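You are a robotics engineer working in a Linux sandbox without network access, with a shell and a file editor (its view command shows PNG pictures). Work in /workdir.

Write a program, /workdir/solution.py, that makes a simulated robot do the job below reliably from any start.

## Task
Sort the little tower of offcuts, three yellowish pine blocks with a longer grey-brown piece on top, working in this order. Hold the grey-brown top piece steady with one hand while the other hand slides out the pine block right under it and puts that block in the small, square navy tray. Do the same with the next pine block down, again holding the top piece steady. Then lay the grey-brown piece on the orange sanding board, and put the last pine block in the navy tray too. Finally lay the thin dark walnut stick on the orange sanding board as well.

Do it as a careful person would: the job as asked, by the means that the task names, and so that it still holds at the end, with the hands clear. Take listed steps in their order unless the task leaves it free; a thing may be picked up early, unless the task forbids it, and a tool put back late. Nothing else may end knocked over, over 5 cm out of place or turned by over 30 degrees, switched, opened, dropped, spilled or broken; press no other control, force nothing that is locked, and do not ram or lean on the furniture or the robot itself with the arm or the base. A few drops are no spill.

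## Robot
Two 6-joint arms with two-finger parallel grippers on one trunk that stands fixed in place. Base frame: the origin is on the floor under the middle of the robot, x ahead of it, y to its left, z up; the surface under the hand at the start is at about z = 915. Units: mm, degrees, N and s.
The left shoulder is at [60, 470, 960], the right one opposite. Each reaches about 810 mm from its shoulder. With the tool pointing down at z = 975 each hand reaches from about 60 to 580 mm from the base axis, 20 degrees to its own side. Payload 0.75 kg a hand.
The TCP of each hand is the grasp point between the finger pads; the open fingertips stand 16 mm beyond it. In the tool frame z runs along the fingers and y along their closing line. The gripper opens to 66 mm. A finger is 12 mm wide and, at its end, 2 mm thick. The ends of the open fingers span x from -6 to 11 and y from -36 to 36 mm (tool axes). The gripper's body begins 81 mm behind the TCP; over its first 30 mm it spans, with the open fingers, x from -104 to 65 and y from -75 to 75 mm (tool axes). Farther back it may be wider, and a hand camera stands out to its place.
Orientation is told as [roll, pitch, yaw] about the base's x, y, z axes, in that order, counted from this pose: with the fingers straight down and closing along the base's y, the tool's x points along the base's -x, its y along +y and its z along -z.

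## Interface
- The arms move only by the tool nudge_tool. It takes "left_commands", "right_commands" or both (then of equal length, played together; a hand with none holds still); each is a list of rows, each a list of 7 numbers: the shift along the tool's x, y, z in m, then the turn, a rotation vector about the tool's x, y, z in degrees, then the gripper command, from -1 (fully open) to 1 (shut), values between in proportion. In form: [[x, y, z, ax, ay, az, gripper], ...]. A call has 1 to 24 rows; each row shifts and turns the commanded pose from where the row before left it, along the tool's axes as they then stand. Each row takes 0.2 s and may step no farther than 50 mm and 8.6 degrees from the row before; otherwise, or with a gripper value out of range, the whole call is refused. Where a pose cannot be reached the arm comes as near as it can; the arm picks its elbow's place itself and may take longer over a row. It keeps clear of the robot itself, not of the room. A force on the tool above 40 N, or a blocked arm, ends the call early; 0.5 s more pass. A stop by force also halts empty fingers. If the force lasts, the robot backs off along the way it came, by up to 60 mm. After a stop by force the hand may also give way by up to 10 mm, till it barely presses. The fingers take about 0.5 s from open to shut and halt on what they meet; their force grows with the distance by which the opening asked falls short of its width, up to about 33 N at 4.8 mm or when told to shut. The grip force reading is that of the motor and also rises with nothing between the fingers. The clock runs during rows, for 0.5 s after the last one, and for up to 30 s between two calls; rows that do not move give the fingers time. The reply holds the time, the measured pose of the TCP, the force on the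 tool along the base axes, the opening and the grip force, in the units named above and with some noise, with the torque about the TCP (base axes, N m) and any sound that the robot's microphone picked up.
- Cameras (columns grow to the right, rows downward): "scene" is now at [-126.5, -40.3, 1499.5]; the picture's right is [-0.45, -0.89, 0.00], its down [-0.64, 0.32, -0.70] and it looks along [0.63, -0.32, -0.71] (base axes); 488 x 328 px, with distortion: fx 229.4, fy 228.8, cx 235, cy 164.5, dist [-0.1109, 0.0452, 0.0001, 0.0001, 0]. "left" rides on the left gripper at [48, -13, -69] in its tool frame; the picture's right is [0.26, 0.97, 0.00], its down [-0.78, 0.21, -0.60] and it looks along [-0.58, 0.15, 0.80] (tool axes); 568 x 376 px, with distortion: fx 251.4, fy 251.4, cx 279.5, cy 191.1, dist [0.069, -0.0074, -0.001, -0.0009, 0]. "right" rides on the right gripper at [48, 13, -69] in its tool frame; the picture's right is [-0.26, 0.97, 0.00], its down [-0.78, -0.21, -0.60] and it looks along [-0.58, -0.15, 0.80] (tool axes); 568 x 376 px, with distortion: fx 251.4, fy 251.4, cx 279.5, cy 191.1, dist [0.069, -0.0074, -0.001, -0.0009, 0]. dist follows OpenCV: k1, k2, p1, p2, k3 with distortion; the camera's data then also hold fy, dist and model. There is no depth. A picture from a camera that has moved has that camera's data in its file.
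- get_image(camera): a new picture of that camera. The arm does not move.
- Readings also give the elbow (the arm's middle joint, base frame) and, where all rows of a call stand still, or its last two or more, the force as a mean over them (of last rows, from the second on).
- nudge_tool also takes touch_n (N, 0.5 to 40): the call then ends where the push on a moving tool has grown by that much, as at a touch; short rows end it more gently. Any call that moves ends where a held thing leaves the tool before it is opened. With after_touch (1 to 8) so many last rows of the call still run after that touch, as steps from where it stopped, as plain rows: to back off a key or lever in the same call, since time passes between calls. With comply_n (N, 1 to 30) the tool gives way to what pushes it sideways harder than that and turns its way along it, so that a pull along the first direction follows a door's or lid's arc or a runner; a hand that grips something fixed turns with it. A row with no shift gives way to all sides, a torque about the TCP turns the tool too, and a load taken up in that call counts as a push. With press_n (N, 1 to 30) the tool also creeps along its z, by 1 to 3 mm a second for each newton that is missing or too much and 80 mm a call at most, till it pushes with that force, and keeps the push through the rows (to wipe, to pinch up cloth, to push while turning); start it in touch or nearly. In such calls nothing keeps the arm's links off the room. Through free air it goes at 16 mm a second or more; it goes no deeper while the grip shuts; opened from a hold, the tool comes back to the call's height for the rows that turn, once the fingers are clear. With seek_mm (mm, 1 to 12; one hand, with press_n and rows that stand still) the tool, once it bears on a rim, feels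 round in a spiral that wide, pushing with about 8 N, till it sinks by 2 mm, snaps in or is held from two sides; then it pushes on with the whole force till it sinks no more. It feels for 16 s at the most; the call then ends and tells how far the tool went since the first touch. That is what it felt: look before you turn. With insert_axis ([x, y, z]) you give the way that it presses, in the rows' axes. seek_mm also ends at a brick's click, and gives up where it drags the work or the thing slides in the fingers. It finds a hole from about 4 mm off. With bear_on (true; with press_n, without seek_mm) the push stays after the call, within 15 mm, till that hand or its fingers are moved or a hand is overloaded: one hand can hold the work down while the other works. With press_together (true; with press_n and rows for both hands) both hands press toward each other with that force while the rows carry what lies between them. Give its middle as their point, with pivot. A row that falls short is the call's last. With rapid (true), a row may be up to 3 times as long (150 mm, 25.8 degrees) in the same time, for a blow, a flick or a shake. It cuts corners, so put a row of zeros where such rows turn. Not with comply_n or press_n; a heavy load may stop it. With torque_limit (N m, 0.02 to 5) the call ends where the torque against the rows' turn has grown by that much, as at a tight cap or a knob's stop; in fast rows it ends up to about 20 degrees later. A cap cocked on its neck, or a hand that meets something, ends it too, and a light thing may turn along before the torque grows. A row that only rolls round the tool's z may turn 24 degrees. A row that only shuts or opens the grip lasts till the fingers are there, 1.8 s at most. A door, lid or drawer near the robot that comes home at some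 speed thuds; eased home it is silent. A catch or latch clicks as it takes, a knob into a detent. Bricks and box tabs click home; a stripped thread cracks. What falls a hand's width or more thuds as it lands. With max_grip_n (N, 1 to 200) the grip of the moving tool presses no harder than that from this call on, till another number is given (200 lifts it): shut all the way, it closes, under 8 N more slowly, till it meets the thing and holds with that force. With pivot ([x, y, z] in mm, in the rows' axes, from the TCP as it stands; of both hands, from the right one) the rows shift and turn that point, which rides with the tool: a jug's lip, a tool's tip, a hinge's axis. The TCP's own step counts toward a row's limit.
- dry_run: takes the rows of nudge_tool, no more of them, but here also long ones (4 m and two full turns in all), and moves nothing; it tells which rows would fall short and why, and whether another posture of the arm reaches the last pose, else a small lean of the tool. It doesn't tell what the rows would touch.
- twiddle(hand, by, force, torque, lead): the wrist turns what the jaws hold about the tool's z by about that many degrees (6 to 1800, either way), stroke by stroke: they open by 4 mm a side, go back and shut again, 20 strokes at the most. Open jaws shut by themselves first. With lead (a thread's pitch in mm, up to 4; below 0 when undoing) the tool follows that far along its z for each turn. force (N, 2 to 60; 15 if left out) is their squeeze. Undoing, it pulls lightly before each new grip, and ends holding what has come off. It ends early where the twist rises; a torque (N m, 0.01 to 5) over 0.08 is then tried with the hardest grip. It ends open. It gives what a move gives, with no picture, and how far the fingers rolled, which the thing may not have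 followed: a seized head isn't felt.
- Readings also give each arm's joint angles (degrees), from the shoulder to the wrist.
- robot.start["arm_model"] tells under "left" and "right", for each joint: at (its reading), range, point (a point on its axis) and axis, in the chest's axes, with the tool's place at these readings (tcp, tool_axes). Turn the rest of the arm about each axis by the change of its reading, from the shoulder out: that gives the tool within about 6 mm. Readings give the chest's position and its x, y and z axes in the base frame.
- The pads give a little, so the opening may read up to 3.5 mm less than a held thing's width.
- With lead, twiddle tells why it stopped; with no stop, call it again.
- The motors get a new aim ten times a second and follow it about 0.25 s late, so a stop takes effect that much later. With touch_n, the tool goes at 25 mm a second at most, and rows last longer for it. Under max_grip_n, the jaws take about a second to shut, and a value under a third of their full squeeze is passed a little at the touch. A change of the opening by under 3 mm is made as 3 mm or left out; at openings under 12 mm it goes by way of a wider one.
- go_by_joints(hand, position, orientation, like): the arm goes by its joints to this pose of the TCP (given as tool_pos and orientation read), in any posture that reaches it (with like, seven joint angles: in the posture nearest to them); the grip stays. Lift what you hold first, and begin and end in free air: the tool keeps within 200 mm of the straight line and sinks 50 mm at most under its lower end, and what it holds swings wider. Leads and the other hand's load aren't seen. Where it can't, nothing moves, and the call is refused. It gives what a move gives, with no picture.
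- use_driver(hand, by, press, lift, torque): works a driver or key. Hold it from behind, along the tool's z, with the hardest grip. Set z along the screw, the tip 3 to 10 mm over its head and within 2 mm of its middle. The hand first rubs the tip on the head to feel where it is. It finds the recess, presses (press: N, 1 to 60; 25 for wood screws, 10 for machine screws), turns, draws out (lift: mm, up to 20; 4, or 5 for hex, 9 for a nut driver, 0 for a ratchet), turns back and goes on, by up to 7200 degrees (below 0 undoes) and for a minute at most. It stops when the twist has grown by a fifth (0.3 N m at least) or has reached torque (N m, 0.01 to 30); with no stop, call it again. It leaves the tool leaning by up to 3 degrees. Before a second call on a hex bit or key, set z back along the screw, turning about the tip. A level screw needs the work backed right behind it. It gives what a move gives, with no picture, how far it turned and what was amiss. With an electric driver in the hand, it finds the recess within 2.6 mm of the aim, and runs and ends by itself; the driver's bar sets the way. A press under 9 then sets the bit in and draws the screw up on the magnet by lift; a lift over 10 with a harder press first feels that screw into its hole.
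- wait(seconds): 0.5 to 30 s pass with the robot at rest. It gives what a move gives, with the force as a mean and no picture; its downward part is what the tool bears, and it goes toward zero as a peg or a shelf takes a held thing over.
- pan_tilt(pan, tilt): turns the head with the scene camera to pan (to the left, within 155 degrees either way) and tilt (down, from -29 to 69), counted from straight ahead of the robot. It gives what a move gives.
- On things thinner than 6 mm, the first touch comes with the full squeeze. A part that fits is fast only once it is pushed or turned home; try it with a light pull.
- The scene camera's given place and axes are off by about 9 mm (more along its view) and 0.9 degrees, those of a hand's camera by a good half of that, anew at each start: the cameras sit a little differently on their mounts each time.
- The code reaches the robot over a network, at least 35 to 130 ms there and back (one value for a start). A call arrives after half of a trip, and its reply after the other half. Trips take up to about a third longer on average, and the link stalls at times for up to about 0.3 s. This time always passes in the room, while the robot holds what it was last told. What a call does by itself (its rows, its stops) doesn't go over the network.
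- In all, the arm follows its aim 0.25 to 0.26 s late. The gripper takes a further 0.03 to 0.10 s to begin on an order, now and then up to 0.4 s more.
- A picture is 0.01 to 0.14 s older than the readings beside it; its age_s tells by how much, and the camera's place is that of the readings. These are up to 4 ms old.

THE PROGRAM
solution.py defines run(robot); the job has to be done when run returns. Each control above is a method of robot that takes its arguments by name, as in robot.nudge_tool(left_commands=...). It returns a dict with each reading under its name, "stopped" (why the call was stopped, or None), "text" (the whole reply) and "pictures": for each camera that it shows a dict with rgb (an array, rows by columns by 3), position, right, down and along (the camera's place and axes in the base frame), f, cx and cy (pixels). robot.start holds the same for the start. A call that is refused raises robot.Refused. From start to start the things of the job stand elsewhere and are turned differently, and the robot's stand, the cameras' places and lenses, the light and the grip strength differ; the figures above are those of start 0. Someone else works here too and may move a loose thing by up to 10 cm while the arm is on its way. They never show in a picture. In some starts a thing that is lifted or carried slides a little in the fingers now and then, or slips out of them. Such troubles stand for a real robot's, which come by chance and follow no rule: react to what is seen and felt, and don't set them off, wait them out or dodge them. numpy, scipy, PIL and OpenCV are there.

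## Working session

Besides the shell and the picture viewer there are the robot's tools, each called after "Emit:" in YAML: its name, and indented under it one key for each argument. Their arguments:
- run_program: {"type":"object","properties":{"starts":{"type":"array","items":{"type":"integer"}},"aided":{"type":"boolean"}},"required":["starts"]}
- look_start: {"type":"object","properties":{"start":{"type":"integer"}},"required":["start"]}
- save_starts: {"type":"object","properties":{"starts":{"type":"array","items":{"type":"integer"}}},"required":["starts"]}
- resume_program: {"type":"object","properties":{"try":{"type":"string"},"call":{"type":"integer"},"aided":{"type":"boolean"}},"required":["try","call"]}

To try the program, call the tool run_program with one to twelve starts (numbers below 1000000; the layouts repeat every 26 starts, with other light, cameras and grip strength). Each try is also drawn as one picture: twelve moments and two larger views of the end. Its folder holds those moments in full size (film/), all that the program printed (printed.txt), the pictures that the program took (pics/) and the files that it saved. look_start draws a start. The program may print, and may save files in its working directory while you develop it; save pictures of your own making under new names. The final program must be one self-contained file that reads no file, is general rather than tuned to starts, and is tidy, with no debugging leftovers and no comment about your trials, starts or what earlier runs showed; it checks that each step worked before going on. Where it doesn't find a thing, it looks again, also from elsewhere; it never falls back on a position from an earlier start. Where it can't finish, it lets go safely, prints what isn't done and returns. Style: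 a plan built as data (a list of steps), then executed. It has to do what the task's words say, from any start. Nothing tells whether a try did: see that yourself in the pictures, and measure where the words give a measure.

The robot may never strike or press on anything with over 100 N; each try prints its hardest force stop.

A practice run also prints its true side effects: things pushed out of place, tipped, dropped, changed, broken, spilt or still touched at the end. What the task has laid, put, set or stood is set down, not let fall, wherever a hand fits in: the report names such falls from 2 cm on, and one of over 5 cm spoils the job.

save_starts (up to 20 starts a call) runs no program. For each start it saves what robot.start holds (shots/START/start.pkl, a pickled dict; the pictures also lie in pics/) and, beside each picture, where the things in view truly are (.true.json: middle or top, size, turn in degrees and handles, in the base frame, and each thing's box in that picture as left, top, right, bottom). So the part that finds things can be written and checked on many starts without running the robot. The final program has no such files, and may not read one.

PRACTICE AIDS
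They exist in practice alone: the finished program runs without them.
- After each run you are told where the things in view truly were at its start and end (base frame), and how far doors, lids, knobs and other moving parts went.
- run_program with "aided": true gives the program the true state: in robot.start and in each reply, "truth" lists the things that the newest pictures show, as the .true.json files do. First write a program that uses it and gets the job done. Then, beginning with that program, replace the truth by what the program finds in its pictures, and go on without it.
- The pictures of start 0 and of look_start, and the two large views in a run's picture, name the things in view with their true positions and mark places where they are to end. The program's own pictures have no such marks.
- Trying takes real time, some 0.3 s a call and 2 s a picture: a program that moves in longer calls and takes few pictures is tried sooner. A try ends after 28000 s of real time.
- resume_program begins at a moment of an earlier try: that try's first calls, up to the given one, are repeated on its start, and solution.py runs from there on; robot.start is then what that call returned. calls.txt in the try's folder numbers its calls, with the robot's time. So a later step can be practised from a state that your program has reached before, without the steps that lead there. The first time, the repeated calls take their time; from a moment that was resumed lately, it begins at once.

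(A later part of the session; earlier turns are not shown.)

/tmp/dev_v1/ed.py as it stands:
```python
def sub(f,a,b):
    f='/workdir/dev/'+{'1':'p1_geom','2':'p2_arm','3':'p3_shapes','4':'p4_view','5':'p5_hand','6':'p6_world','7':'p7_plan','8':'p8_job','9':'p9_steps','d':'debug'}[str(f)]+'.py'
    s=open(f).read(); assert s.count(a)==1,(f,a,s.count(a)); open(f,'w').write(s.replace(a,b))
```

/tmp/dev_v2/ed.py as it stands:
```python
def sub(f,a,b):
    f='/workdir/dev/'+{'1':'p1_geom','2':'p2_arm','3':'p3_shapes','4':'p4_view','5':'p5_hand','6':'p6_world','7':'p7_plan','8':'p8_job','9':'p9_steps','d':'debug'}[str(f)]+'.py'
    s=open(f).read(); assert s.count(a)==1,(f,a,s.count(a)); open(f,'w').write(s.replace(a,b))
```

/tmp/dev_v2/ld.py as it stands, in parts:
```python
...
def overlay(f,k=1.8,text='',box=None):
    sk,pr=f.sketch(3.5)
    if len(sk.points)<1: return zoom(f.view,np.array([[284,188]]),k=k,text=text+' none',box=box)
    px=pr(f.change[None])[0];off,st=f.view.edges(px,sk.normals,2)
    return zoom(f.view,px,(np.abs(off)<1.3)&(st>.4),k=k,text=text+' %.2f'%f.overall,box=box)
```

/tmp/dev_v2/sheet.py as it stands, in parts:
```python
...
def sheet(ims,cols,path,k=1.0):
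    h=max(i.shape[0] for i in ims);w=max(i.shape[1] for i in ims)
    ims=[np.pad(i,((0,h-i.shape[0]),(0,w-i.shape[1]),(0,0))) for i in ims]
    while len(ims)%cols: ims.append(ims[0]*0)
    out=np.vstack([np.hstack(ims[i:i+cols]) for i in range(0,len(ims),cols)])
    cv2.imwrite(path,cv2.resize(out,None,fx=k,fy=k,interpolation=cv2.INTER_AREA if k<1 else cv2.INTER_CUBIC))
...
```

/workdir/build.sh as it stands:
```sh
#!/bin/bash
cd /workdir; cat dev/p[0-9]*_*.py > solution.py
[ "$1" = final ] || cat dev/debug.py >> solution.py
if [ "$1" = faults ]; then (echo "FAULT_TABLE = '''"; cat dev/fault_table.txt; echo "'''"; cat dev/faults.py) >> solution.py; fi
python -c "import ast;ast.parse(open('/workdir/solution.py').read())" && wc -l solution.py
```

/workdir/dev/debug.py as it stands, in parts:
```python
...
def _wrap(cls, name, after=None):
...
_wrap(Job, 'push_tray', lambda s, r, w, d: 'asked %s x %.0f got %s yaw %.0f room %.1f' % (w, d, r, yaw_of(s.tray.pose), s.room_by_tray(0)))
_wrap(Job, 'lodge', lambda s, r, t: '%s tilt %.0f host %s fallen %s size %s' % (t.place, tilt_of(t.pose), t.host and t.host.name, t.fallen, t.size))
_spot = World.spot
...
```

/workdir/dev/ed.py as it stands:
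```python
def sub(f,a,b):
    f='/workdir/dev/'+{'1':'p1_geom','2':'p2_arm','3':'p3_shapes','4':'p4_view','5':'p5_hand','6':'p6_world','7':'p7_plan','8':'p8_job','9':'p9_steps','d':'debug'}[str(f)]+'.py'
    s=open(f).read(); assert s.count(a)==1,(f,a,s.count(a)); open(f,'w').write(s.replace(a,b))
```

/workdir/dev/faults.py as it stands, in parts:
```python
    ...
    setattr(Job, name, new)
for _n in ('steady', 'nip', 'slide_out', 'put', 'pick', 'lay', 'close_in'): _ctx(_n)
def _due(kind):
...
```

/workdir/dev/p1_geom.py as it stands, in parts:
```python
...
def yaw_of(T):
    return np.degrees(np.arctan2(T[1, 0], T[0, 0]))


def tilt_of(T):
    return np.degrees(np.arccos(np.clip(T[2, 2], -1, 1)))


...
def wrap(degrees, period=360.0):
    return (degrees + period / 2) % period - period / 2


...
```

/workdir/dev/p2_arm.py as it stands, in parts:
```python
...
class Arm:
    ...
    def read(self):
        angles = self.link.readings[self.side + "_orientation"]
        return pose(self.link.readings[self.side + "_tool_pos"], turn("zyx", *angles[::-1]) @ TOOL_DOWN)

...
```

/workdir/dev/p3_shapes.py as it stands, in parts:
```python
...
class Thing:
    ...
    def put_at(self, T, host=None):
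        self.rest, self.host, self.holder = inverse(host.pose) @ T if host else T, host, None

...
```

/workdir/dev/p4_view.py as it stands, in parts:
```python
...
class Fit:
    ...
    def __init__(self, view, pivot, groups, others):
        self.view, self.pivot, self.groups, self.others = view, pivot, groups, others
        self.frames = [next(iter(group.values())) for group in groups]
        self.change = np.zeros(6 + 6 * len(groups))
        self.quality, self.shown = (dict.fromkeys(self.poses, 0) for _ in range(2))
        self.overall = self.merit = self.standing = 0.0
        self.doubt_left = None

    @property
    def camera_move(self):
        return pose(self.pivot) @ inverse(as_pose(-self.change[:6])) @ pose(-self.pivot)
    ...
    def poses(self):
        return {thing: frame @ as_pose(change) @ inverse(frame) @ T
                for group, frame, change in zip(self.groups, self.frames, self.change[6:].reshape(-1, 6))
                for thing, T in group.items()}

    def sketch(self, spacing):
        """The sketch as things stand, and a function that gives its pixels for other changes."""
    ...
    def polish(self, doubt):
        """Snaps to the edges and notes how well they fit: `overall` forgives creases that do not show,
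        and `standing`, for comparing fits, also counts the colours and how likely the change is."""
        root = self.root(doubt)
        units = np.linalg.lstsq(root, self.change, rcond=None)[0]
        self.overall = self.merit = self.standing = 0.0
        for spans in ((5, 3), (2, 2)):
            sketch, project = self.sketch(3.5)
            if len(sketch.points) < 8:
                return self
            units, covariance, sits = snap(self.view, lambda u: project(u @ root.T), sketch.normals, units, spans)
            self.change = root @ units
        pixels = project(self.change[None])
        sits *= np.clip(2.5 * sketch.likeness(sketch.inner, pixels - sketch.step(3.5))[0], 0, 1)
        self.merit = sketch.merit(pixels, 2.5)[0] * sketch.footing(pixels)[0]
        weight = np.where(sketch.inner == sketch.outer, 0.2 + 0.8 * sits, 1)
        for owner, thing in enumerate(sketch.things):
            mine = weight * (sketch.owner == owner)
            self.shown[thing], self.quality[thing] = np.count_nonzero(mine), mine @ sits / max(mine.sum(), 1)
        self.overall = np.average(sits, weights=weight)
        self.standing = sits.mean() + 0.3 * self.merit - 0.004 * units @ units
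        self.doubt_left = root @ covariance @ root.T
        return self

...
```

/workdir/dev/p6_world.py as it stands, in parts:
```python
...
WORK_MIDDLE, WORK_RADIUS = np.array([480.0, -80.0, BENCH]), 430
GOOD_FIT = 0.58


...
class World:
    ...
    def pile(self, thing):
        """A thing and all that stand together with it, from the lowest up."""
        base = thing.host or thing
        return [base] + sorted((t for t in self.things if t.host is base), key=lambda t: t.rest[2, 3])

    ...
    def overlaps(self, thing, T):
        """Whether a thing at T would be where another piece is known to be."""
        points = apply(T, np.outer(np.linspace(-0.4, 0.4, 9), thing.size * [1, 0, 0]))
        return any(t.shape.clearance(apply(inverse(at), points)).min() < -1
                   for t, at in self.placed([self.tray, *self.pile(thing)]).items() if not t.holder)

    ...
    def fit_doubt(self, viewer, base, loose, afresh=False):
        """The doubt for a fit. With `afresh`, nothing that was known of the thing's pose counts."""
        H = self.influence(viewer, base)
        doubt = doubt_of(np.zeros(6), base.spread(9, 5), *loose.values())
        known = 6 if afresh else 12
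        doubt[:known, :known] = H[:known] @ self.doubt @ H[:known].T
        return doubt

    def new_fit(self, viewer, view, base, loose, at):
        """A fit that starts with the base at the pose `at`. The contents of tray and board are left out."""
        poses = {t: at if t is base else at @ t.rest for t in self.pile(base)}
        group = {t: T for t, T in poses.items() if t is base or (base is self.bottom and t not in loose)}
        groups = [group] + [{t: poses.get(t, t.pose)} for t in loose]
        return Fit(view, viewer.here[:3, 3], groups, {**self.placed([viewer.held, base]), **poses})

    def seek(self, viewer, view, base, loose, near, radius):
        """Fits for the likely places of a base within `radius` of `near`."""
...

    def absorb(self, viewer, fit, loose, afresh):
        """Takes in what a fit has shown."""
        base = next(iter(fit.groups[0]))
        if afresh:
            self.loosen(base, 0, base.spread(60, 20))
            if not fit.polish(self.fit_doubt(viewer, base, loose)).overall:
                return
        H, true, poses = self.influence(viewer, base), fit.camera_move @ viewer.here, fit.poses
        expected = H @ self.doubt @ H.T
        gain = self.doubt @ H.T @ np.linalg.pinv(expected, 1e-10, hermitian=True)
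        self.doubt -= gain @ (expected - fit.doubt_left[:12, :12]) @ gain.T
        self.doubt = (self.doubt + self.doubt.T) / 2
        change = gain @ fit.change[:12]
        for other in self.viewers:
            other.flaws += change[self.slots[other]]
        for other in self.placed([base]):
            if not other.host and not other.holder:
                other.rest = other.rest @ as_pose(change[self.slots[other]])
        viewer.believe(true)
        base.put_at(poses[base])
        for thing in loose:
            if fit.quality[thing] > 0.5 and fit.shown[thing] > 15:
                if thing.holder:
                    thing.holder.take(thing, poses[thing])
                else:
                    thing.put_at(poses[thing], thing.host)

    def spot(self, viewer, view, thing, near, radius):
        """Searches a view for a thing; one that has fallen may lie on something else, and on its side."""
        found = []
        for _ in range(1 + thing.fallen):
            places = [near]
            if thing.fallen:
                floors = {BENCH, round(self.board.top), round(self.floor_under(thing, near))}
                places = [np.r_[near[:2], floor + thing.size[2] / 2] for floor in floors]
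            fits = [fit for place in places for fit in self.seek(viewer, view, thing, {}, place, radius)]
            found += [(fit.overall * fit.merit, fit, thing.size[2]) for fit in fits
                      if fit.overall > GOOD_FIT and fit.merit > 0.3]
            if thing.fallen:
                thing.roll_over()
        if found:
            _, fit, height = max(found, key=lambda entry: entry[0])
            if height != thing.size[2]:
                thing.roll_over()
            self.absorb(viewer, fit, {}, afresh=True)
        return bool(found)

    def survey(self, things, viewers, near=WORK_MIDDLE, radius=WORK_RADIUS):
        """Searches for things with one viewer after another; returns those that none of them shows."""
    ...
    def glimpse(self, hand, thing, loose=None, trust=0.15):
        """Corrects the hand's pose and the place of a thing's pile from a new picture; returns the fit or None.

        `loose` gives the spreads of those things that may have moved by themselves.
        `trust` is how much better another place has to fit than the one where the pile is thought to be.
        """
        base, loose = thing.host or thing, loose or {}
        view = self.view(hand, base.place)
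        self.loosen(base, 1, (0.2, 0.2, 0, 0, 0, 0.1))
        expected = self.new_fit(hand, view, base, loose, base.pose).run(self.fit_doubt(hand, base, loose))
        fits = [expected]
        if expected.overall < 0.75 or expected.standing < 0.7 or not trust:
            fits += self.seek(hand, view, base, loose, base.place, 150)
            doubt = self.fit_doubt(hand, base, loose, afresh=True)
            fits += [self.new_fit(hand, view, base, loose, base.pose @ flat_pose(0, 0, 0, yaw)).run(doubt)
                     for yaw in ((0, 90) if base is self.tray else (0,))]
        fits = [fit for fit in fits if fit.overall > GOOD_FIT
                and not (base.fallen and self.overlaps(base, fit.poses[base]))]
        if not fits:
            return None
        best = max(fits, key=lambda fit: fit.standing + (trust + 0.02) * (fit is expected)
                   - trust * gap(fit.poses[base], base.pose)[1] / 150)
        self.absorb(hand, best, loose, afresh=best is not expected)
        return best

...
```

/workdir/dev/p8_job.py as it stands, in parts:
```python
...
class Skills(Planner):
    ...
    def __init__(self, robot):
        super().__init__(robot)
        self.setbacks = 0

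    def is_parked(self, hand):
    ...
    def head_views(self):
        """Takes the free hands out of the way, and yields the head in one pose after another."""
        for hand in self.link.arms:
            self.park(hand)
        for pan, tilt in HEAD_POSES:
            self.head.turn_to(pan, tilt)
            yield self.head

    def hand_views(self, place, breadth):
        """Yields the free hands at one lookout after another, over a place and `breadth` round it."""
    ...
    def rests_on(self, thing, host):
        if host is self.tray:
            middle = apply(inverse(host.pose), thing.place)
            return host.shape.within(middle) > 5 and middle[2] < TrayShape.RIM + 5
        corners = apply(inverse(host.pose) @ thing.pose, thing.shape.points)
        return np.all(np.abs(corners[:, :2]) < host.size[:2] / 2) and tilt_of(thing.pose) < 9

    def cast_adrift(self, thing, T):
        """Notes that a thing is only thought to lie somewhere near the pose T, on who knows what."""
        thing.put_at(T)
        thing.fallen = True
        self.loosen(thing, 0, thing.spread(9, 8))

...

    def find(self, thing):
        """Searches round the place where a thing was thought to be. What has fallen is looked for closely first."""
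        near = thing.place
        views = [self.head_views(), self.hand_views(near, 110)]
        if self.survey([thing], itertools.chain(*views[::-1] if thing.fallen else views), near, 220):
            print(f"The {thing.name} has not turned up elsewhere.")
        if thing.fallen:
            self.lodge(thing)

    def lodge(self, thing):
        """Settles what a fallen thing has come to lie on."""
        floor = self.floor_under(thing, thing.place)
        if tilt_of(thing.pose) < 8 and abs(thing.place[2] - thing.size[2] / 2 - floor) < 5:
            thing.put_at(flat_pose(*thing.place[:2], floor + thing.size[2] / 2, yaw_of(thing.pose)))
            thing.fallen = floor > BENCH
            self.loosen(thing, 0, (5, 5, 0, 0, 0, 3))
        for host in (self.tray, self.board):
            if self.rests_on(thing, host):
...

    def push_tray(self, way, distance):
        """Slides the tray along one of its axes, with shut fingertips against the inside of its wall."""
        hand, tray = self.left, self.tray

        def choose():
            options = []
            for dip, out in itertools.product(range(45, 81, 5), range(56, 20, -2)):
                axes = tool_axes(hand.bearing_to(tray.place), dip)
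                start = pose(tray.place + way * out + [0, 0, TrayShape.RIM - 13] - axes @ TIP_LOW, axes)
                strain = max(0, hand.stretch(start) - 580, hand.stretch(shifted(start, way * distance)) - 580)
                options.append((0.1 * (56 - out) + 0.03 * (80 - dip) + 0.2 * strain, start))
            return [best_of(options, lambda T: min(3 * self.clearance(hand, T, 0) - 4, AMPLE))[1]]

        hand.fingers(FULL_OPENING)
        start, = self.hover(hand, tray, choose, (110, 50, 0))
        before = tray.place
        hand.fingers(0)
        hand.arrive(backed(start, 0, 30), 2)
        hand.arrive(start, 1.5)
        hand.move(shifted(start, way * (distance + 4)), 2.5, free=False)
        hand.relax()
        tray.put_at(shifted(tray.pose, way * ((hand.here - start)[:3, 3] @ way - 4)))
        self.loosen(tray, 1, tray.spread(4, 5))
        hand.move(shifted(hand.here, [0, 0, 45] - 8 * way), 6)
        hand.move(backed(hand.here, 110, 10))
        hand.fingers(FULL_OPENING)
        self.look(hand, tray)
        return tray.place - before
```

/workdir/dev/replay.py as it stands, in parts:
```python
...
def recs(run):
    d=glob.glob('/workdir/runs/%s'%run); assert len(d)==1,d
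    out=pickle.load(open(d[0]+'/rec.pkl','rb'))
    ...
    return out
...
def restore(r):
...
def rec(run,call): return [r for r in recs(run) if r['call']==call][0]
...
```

View /workdir/v/s.png

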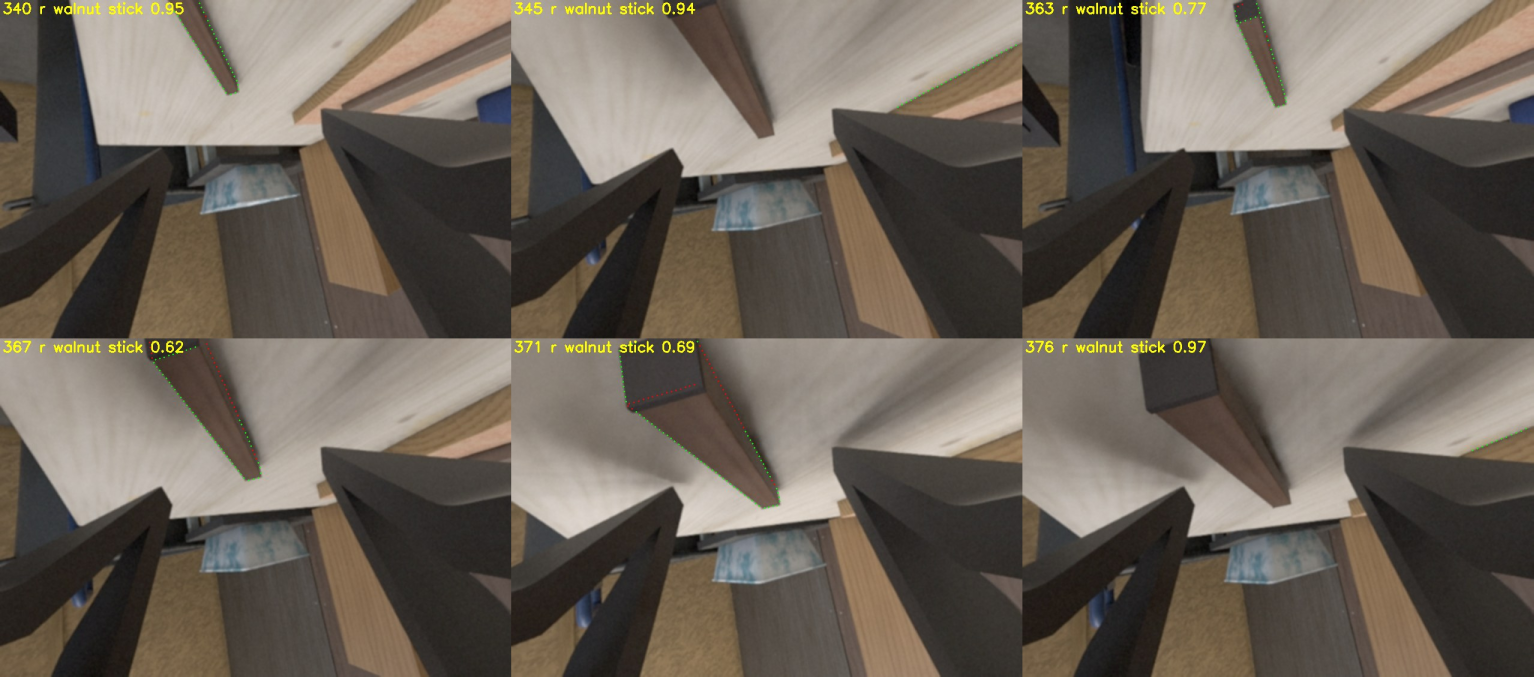

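```bash
cd /workdir; cat > /tmp/cand.py <<'E'
exec(open('/workdir/dev/replay.py').read())
NAME={'grey': 'grey offcut', 'pine': 'pine offcut', 'orange': 'orange sanding board', 'walnut': 'short walnut trim', 'navy': 'small navy tray'}
def true(th,truth):
    for t in truth:
        if t['name']==NAME[th.colour] and 'centre' in t and (th.colour!='pine' or sorted(np.round(t['size']))==sorted(th.size)): return np.array(t['centre'],float),t.get('yaw',0)
def stats(f,base):
    sk,pr=f.sketch(3.5)
    if len(sk.points)<8: return None
    out=sk.inner!=sk.outer
    return dict(overall=f.overall,merit=f.merit,standing=f.standing,side=np.linalg.norm(sk.normals[out].mean(0)) if out.any() else 1,n=len(sk.points))
rows=[]
for run in sys.argv[2:]:
    for i,r in enumerate(recs(run)):
        if not r['truth']: continue
        isspot='near' in r
        if not isspot and i%3: continue
        try: j,h,t,loose=restore(r)
        except Exception as e: continue
        base=t if isspot else (t.host or t)
        tr=true(base,r['truth'])
        if tr is None: continue
        if not isspot and tilt_of(base.pose)>0.3 and not base.fallen: continue
        near=r['near'] if isspot else base.place
        view=j.view(h,near)
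        fits=j.seek(h,view,base,loose,near,r['radius'] if isspot else 150)
        if not isspot: fits.append(j.new_fit(h,view,base,loose,base.pose).run(j.fit_doubt(h,base,loose)))
        for k,f in enumerate(fits):
            s=stats(f,base)
            if s and f.overall>0.5:
                P=f.poses[base]
                s.update(run=run,call=r['call'],thing=base.name,who=h.side,spot=isspot,expected=not isspot and k==len(fits)-1,err=np.linalg.norm((P[:3,3]-tr[0])[:2]),yaw=abs(wrap(yaw_of(P)-tr[1],90 if base in(j.tray,j.board) else 180)),overlap=j.overlaps(base,P))
                rows.append(s)
    pickle.dump(rows,open(sys.argv[1],'wb'))
E
export OMP_NUM_THREADS=1 OPENBLAS_NUM_THREADS=1
(timeout 560 python /tmp/cand.py /tmp/c1.pkl 017_start18 017_start17 017_start0 017_start2 017_start7 015_start110 015_start126 &  timeout 560 python /tmp/cand.py /tmp/c2.pkl 017_start13 017_start19 017_start1 015_start108 015_start107 015_start113 015_start119; wait) 2>&1 | tail -5; ls -la /tmp/c?.pkl
```

```text
-rw-r--r-- 1 agent agent 87261 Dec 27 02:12 /tmp/c1.pkl
-rw-r--r-- 1 agent agent 77933 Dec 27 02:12 /tmp/c2.pkl
```

```bash
cd /workdir; grep -n -A2 "^def inverse" dev/p1_geom.py; cat > /tmp/b.py <<'E'
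import pickle,numpy as np
R=pickle.load(open('/tmp/c1.pkl','rb'))+pickle.load(open('/tmp/c2.pkl','rb'))
print(len(R),sorted({r['run'] for r in R}))
for spot in (True,False):
    for exp in ((False,) if spot else (False,True)):
        S=[r for r in R if r['spot']==spot and r['expected']==exp and r['overall']>0.58]
        T=[r for r in S if r['err']<25 and r['yaw']<12]; F=[r for r in S if not(r['err']<25 and r['yaw']<12)]
        print('spot',spot,'expected',exp,'true',len(T),'false',len(F))
        for k in ('overall','merit','standing','side','n'):
            print('   ',k,'true',np.percentile([r[k] for r in T],[0,2,10,50,90,98,100]).round(2),'false',np.percentile([r[k] for r in F],[0,10,50,90,100]).round(2) if F else '')
        print('    overlap true',sum(r['overlap'] for r in T),'false',sum(r['overlap'] for r in F))
print('false with overall>0.7')
for r in sorted([r for r in R if r['overall']>0.7 and not(r['err']<25 and r['yaw']<12)],key=lambda r:-r['standing'])[:45]:
    print(r['run'],r['call'],r['thing'][:6],r['who'],'spot' if r['spot'] else 'exp' if r['expected'] else 'alt',' '.join('%s %.2f'%(k,r[k]) for k in('overall','merit','standing','side')),r['n'],'err %.0f yaw %.0f'%(r['err'],r['yaw']),r['overlap'])
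E
python /tmp/b.py
```

```text
45:def inverse(T):
46-    return np.linalg.inv(T)
47-
1000 ['015_start107', '015_start108', '015_start110', '015_start113', '015_start119', '015_start126', '017_start0', '017_start1', '017_start13', '017_start17', '017_start18', '017_start19', '017_start2', '017_start7']
spot True expected False true 192 false 36
    overall true [0.62 0.72 0.93 0.97 0.99 1.   1.  ] false [0.59 0.59 0.88 0.94 0.99]
    merit true [0.5  0.53 0.68 0.97 1.17 1.23 1.25] false [0.23 0.3  0.79 1.01 1.21]
    standing true [0.77 0.88 1.15 1.26 1.31 1.36 1.36] false [0.66 0.69 1.12 1.27 1.3 ]
    side true [0.   0.   0.   0.01 0.22 0.26 0.49] false [0.   0.   0.01 0.16 0.25]
    n true [ 22.    28.    30.    39.5   53.   111.52 126.  ] false [24.  24.  39.  49.5 76. ]
    overlap true 0 false 0
spot False expected False true 345 false 125
    overall true [0.58 0.61 0.73 0.89 0.97 0.99 1.  ] false [0.58 0.61 0.73 0.82 0.96]
    merit true [0.17 0.24 0.28 0.56 0.93 1.09 1.2 ] false [0.17 0.21 0.33 0.61 0.89]
    standing true [0.52 0.65 0.77 1.   1.19 1.26 1.33] false [0.46 0.66 0.81 0.97 1.22]
    side true [0.   0.   0.02 0.14 0.86 0.96 1.  ] false [0.   0.01 0.12 0.74 0.95]
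    n true [ 53.    63.    77.4  120.   186.   225.12 264.  ] false [ 13.   68.   99.  144.2 206. ]
    overlap true 0 false 3
spot False expected True true 234 false 2
    overall true [0.61 0.7  0.79 0.9  0.98 0.99 1.  ] false [0.74 0.75 0.79 0.83 0.84]
    merit true [0.09 0.18 0.26 0.52 0.96 1.15 1.26] false [0.58 0.6  0.68 0.76 0.78]
    standing true [0.65 0.74 0.84 1.01 1.25 1.33 1.36] false [0.77 0.79 0.87 0.95 0.97]
    side true [0.   0.01 0.02 0.15 0.78 0.98 1.  ] false [0.41 0.43 0.5  0.57 0.58]
    n true [ 12.    19.66  57.3  117.   191.   221.7  260.  ] false [ 80.   91.1 135.5 179.9 191. ]
    overlap true 0 false 0
false with overall>0.7
017_start17 10 walnut scene spot overall 0.97 merit 1.11 standing 1.30 side 0.00 28 err 32 yaw 1 False
015_start119 10 walnut scene spot overall 0.94 merit 1.21 standing 1.30 side 0.00 30 err 34 yaw 0 False
015_start119 10 walnut scene spot overall 0.94 merit 1.21 standing 1.30 side 0.00 30 err 38 yaw 0 False
015_start119 10 walnut scene spot overall 0.94 merit 1.21 standing 1.29 side 0.00 30 err 27 yaw 0 False
017_start0 10 sandin scene spot overall 0.99 merit 0.85 standing 1.24 side 0.01 45 err 25 yaw 1 False
015_start119 225 sandin right alt overall 0.96 merit 0.89 standing 1.22 side 0.62 58 err 59 yaw 0 False
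015_start107 10 sandin scene spot overall 0.96 merit 0.90 standing 1.22 side 0.01 45 err 28 yaw 1 False
015_start107 10 sandin scene spot overall 0.95 merit 0.90 standing 1.21 side 0.01 45 err 29 yaw 0 False
015_start107 290 sandin right alt overall 0.95 merit 0.75 standing 1.17 side 0.87 123 err 42 yaw 0 False
017_start17 10 sandin scene spot overall 0.92 merit 0.84 standing 1.17 side 0.02 45 err 34 yaw 0 False
017_start17 10 sandin scene spot overall 0.92 merit 0.84 standing 1.17 side 0.02 45 err 33 yaw 0 False
017_start13 10 sandin scene spot overall 0.91 merit 0.87 standing 1.17 side 0.01 49 err 26 yaw 1 False
015_start113 10 sandin scene spot overall 0.93 merit 0.79 standing 1.16 side 0.00 39 err 26 yaw 0 False
017_start17 10 sandin scene spot overall 0.91 merit 0.84 standing 1.16 side 0.02 45 err 36 yaw 0 False
015_start119 10 sandin scene spot overall 0.88 merit 0.91 standing 1.15 side 0.01 50 err 43 yaw 2 False
015_start119 10 sandin scene spot overall 0.88 merit 0.91 standing 1.14 side 0.01 50 err 39 yaw 2 False
015_start113 10 sandin scene spot overall 0.91 merit 0.80 standing 1.14 side 0.00 39 err 25 yaw 2 False
017_start18 444 sandin right alt overall 0.89 merit 0.86 standing 1.14 side 0.86 113 err 34 yaw 1 False
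017_start17 10 sandin scene spot overall 0.89 merit 0.84 standing 1.13 side 0.03 44 err 44 yaw 0 False
017_start2 10 bottom scene spot overall 0.92 merit 0.69 standing 1.13 side 0.24 46 err 27 yaw 1 False
017_start2 10 bottom scene spot overall 0.92 merit 0.69 standing 1.13 side 0.24 46 err 29 yaw 1 False
017_start2 10 bottom scene spot overall 0.92 merit 0.69 standing 1.12 side 0.24 46 err 29 yaw 1 False
015_start119 10 sandin scene spot overall 0.85 merit 0.90 standing 1.12 side 0.01 49 err 38 yaw 0 False
017_start7 313 walnut right spot overall 0.88 merit 0.78 standing 1.11 side 0.07 76 err 36 yaw 1 False
015_start119 10 sandin scene spot overall 0.85 merit 0.90 standing 1.11 side 0.01 49 err 34 yaw 0 False
015_start119 10 walnut scene spot overall 0.93 merit 0.61 standing 1.11 side 0.00 30 err 404 yaw 16 False
017_start19 148 bottom left alt overall 0.89 merit 0.64 standing 1.08 side 0.09 81 err 61 yaw 0 False
015_start126 244 sandin right alt overall 0.83 merit 0.81 standing 1.06 side 0.77 92 err 31 yaw 0 False
015_start126 244 sandin right alt overall 0.82 merit 0.78 standing 1.05 side 0.77 91 err 30 yaw 0 False
015_start110 317 sandin right alt overall 0.87 merit 0.55 standing 1.03 side 0.86 102 err 39 yaw 0 False
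017_start1 383 bottom left alt overall 0.83 merit 0.58 standing 1.00 side 0.21 63 err 71 yaw 10 False
015_start126 165 bottom left alt overall 0.89 merit 0.67 standing 1.00 side 0.06 97 err 40 yaw 0 False
015_start126 10 walnut scene spot overall 0.84 merit 0.54 standing 1.00 side 0.00 30 err 222 yaw 63 False
017_start1 10 walnut scene spot overall 0.83 merit 0.53 standing 0.99 side 0.00 30 err 428 yaw 47 False
017_start19 148 bottom left alt overall 0.80 merit 0.65 standing 0.99 side 0.11 74 err 86 yaw 8 False
015_start107 122 bottom left alt overall 0.85 merit 0.46 standing 0.98 side 0.15 89 err 58 yaw 0 False
017_start1 156 bottom left alt overall 0.79 merit 0.64 standing 0.97 side 0.13 76 err 103 yaw 10 False
015_start119 319 sandin right exp overall 0.74 merit 0.78 standing 0.97 side 0.41 191 err 27 yaw 0 False
017_start1 457 bottom left alt overall 0.81 merit 0.55 standing 0.97 side 0.06 63 err 29 yaw 0 False
015_start107 67 bottom left alt overall 0.86 merit 0.41 standing 0.97 side 0.11 89 err 110 yaw 1 False
017_start1 156 bottom left alt overall 0.85 merit 0.63 standing 0.96 side 0.03 102 err 35 yaw 0 False
015_start107 122 bottom left alt overall 0.81 merit 0.51 standing 0.96 side 0.10 92 err 68 yaw 9 False
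017_start13 10 walnut scene spot overall 0.81 merit 0.48 standing 0.95 side 0.00 30 err 213 yaw 9 False
017_start19 148 bottom left alt overall 0.79 merit 0.54 standing 0.94 side 0.16 97 err 30 yaw 0 False
015_start119 225 sandin right alt overall 0.90 merit 0.70 standing 0.94 side 0.60 68 err 27 yaw 0 False
```

```bash
cd /workdir; python - <<'E'
exec(open('/workdir/dev/ed.py').read())
sub(4,'''        self.doubt_left = None

    @property
    def camera_move''','''        self.doubt_left, self.one_sided = None, True

    @property
    def camera_move''')
sub(4,'''        self.overall = np.average(sits, weights=weight)
''','''        outward = sketch.normals[sketch.inner != sketch.outer]
        self.one_sided = np.linalg.norm(outward.sum(axis=0)) >= 0.8 * len(outward)
        self.overall = np.average(sits, weights=weight)
''')
sub(6,'''                      if fit.overall > GOOD_FIT and fit.merit > 0.3]
''','''                      if self.convinces(fit, thing) and fit.overall * fit.merit > 0.35]
''')
sub(6,'''        fits = [fit for fit in fits if fit.overall > GOOD_FIT
                and not (base.fallen and self.overlaps(base, fit.poses[base]))]
''','''        fits = [fit for fit in fits if self.convinces(fit, base) or (fit is expected and fit.overall > GOOD_FIT)]
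''')
sub(6,'''    def absorb(self''','''    def convinces(self, fit, base):
        """Whether a fit is enough by itself to tell where a thing is."""
        return fit.overall > GOOD_FIT and not fit.one_sided and not self.overlaps(base, fit.poses[base])

    def absorb(self''')
E
cat > /tmp/a.py <<'E'
exec(open('/workdir/dev/replay.py').read())
ims=[]
for c in (345,371,376):
    j,h,t,loose=restore(rec('017_start18',c))
    f=j.glimpse(h,t,loose); print(c,f and (f.overall,f.standing,t.place), [ (x['size'],x['centre']) for x in rec('017_start18',c)['truth'] if 'walnut' in x['name']])
    if f: ims.append(overlay(f,k=3,box=(100,0,220,200))[:,:,::-1])
sheet(ims,3,'/workdir/v/s.png',0.75)
E
python /tmp/a.py
```

```text
345 (np.float64(0.6222061285396269), np.float64(0.6903480085498165), array([ 376.2, -162.4,  920. ])) [([110.0, 12.0, 10.0], [376.0, -157.0, 920.0])]
371 (np.float64(0.6895179819434907), np.float64(0.6791746882811633), array([ 375.4, -161.7,  920. ])) [([110.0, 12.0, 10.0], [376.0, -157.0, 920.0])]
376 (np.float64(0.715410863319339), np.float64(0.7297167852225679), array([ 375.3, -161.5,  920. ])) [([110.0, 12.0, 10.0], [376.0, -157.0, 920.0])]
```

View /workdir/v/s.png

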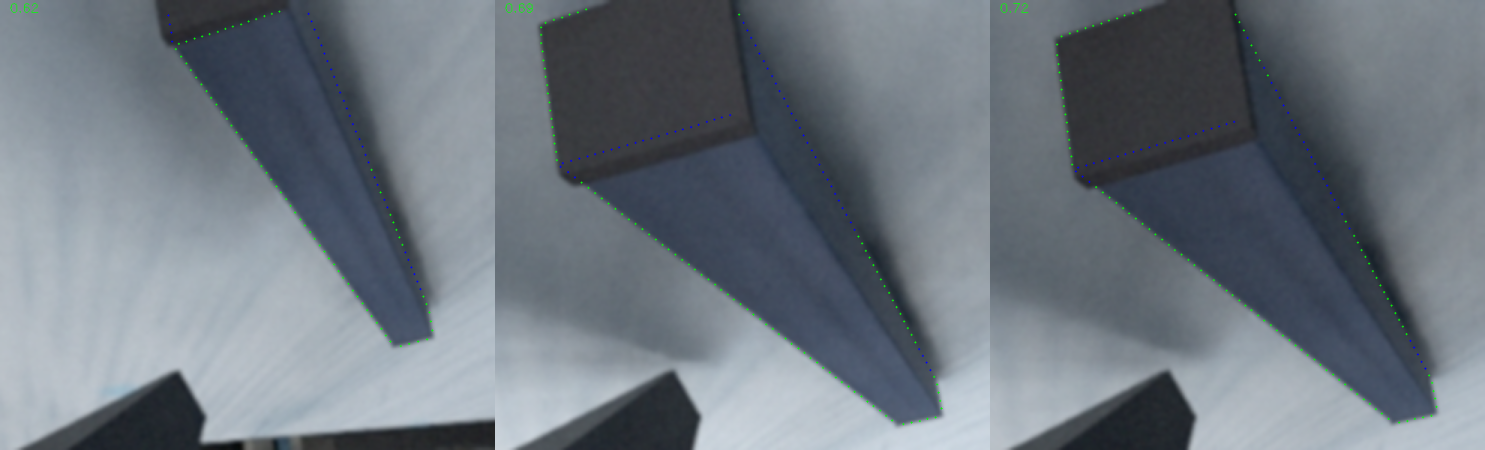

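```bash
cd /workdir; python - <<'E'
exec(open('/workdir/dev/ed.py').read())
sub(6,'GOOD_FIT = 0.58\n','GOOD_FIT, FAIR_FIT = 0.58, 0.5\n')
sub(6,'(fit is expected and fit.overall > GOOD_FIT)','(fit is expected and fit.overall > FAIR_FIT)')
s=open('/workdir/dev/p8_job.py').read()
a=s.index('    def find(self'); b=s.index('    def push_tray')
s=s[:a]+'''    def find(self, thing):
        """Searches round the place where a thing was thought to be. What has fallen is looked for closely first.

        A single piece that gets lost a second time may not be lying flat, so it counts as fallen.
        """
        if thing in self.sought and thing not in (self.tray, self.board) and self.pile(thing) == [thing]:
            self.cast_adrift(thing, thing.pose)
        self.sought.add(thing)
        near = thing.place
        views = [self.head_views(), self.hand_views(near, 110)]
        if self.survey([thing], itertools.chain(*views[::-1] if thing.fallen else views), near, 220):
            print(f"The {thing.name} has not turned up elsewhere.")
        for host in (self.tray, self.board):
            if thing.fallen and self.rests_on(thing, host):
                thing.put_at(thing.pose, host)

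'''+s[b:]
s=s.replace("        self.setbacks = 0\n","        self.setbacks, self.sought = 0, set()\n")
open('/workdir/dev/p8_job.py','w').write(s)
sub('d',"_wrap(Job, 'lodge',","_wrap(Job, 'find',")
E
grep -n "fallen" dev/p*.py | cut -c1-170
```

```text
dev/p3_shapes.py:104:        self.rest, self.host, self.holder, self.fallen = None, None, None, False
dev/p3_shapes.py:112:        """The spread of its pose. Only what has fallen can be tilted or at an unknown height."""
dev/p3_shapes.py:113:        return np.array([shift, shift, 7 * self.fallen, 7 * self.fallen, 8 * self.fallen, yaw])
dev/p5_hand.py:134:        self.held, thing.holder, thing.host, thing.fallen = thing, self, None, False
dev/p6_world.py:106:        level = near[2] if base.fallen else BENCH + base.size[2] / 2
dev/p6_world.py:146:        """Searches a view for a thing; one that has fallen may lie on something else, and on its side."""
dev/p6_world.py:148:        for _ in range(1 + thing.fallen):
dev/p6_world.py:150:            if thing.fallen:
dev/p6_world.py:156:            if thing.fallen:
dev/p8_job.py:93:        thing.fallen = not host and floor > BENCH
dev/p8_job.py:174:        thing.fallen = True
dev/p8_job.py:184:        """Searches round the place where a thing was thought to be. What has fallen is looked for closely first.
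dev/p8_job.py:186:        A single piece that gets lost a second time may not be lying flat, so it counts as fallen.
dev/p8_job.py:193:        if self.survey([thing], itertools.chain(*views[::-1] if thing.fallen else views), near, 220):
dev/p8_job.py:196:            if thing.fallen and self.rests_on(thing, host):
```

```bash
cd /workdir; cat > dev/fault_table.txt <<'E'
FAULTS = {
 0: [('slip','top','lay:lef:nav',1), ('move','stick','pick:rig:wal:san',1,70,-60,30)],
 1: [('slip','grey','nip:mid',2), ('move','board','lay:rig:san',1,-60,70,20)],
 17: [('slip','bottom','lay:lef:nav',4), ('slip','stick','lay:rig:san',4)],
 3: [('move','tray','pick:lef:mid:nav',1,60,-70,25), ('slip','grey','lay:rig:san',1)],
 4: [('slip','middle','put:mid:nav',2), ('move','board','pick:rig:wal:san',1,70,70,-25)],
 6: [('slip','grey','slide_out:top set_down:lef',1), ('slip','bottom','put:bot:nav',2)],
 9: [('slip','top','slide_out:top set_down:lef',1), ('slip','stick','lay:rig:san',2)],
 10: [('slip','middle','lay:lef:nav',3), ('slip','grey','lay:rig:san',3)],
}
E
sed -i "s/for _n in ('steady', 'nip', 'slide_out', 'put', 'pick', 'lay', 'close_in')/for _n in ('steady', 'nip', 'slide_out', 'put', 'pick', 'lay', 'close_in', 'set_down')/" dev/faults.py; ./build.sh faults
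```

```text
2056 solution.py
```

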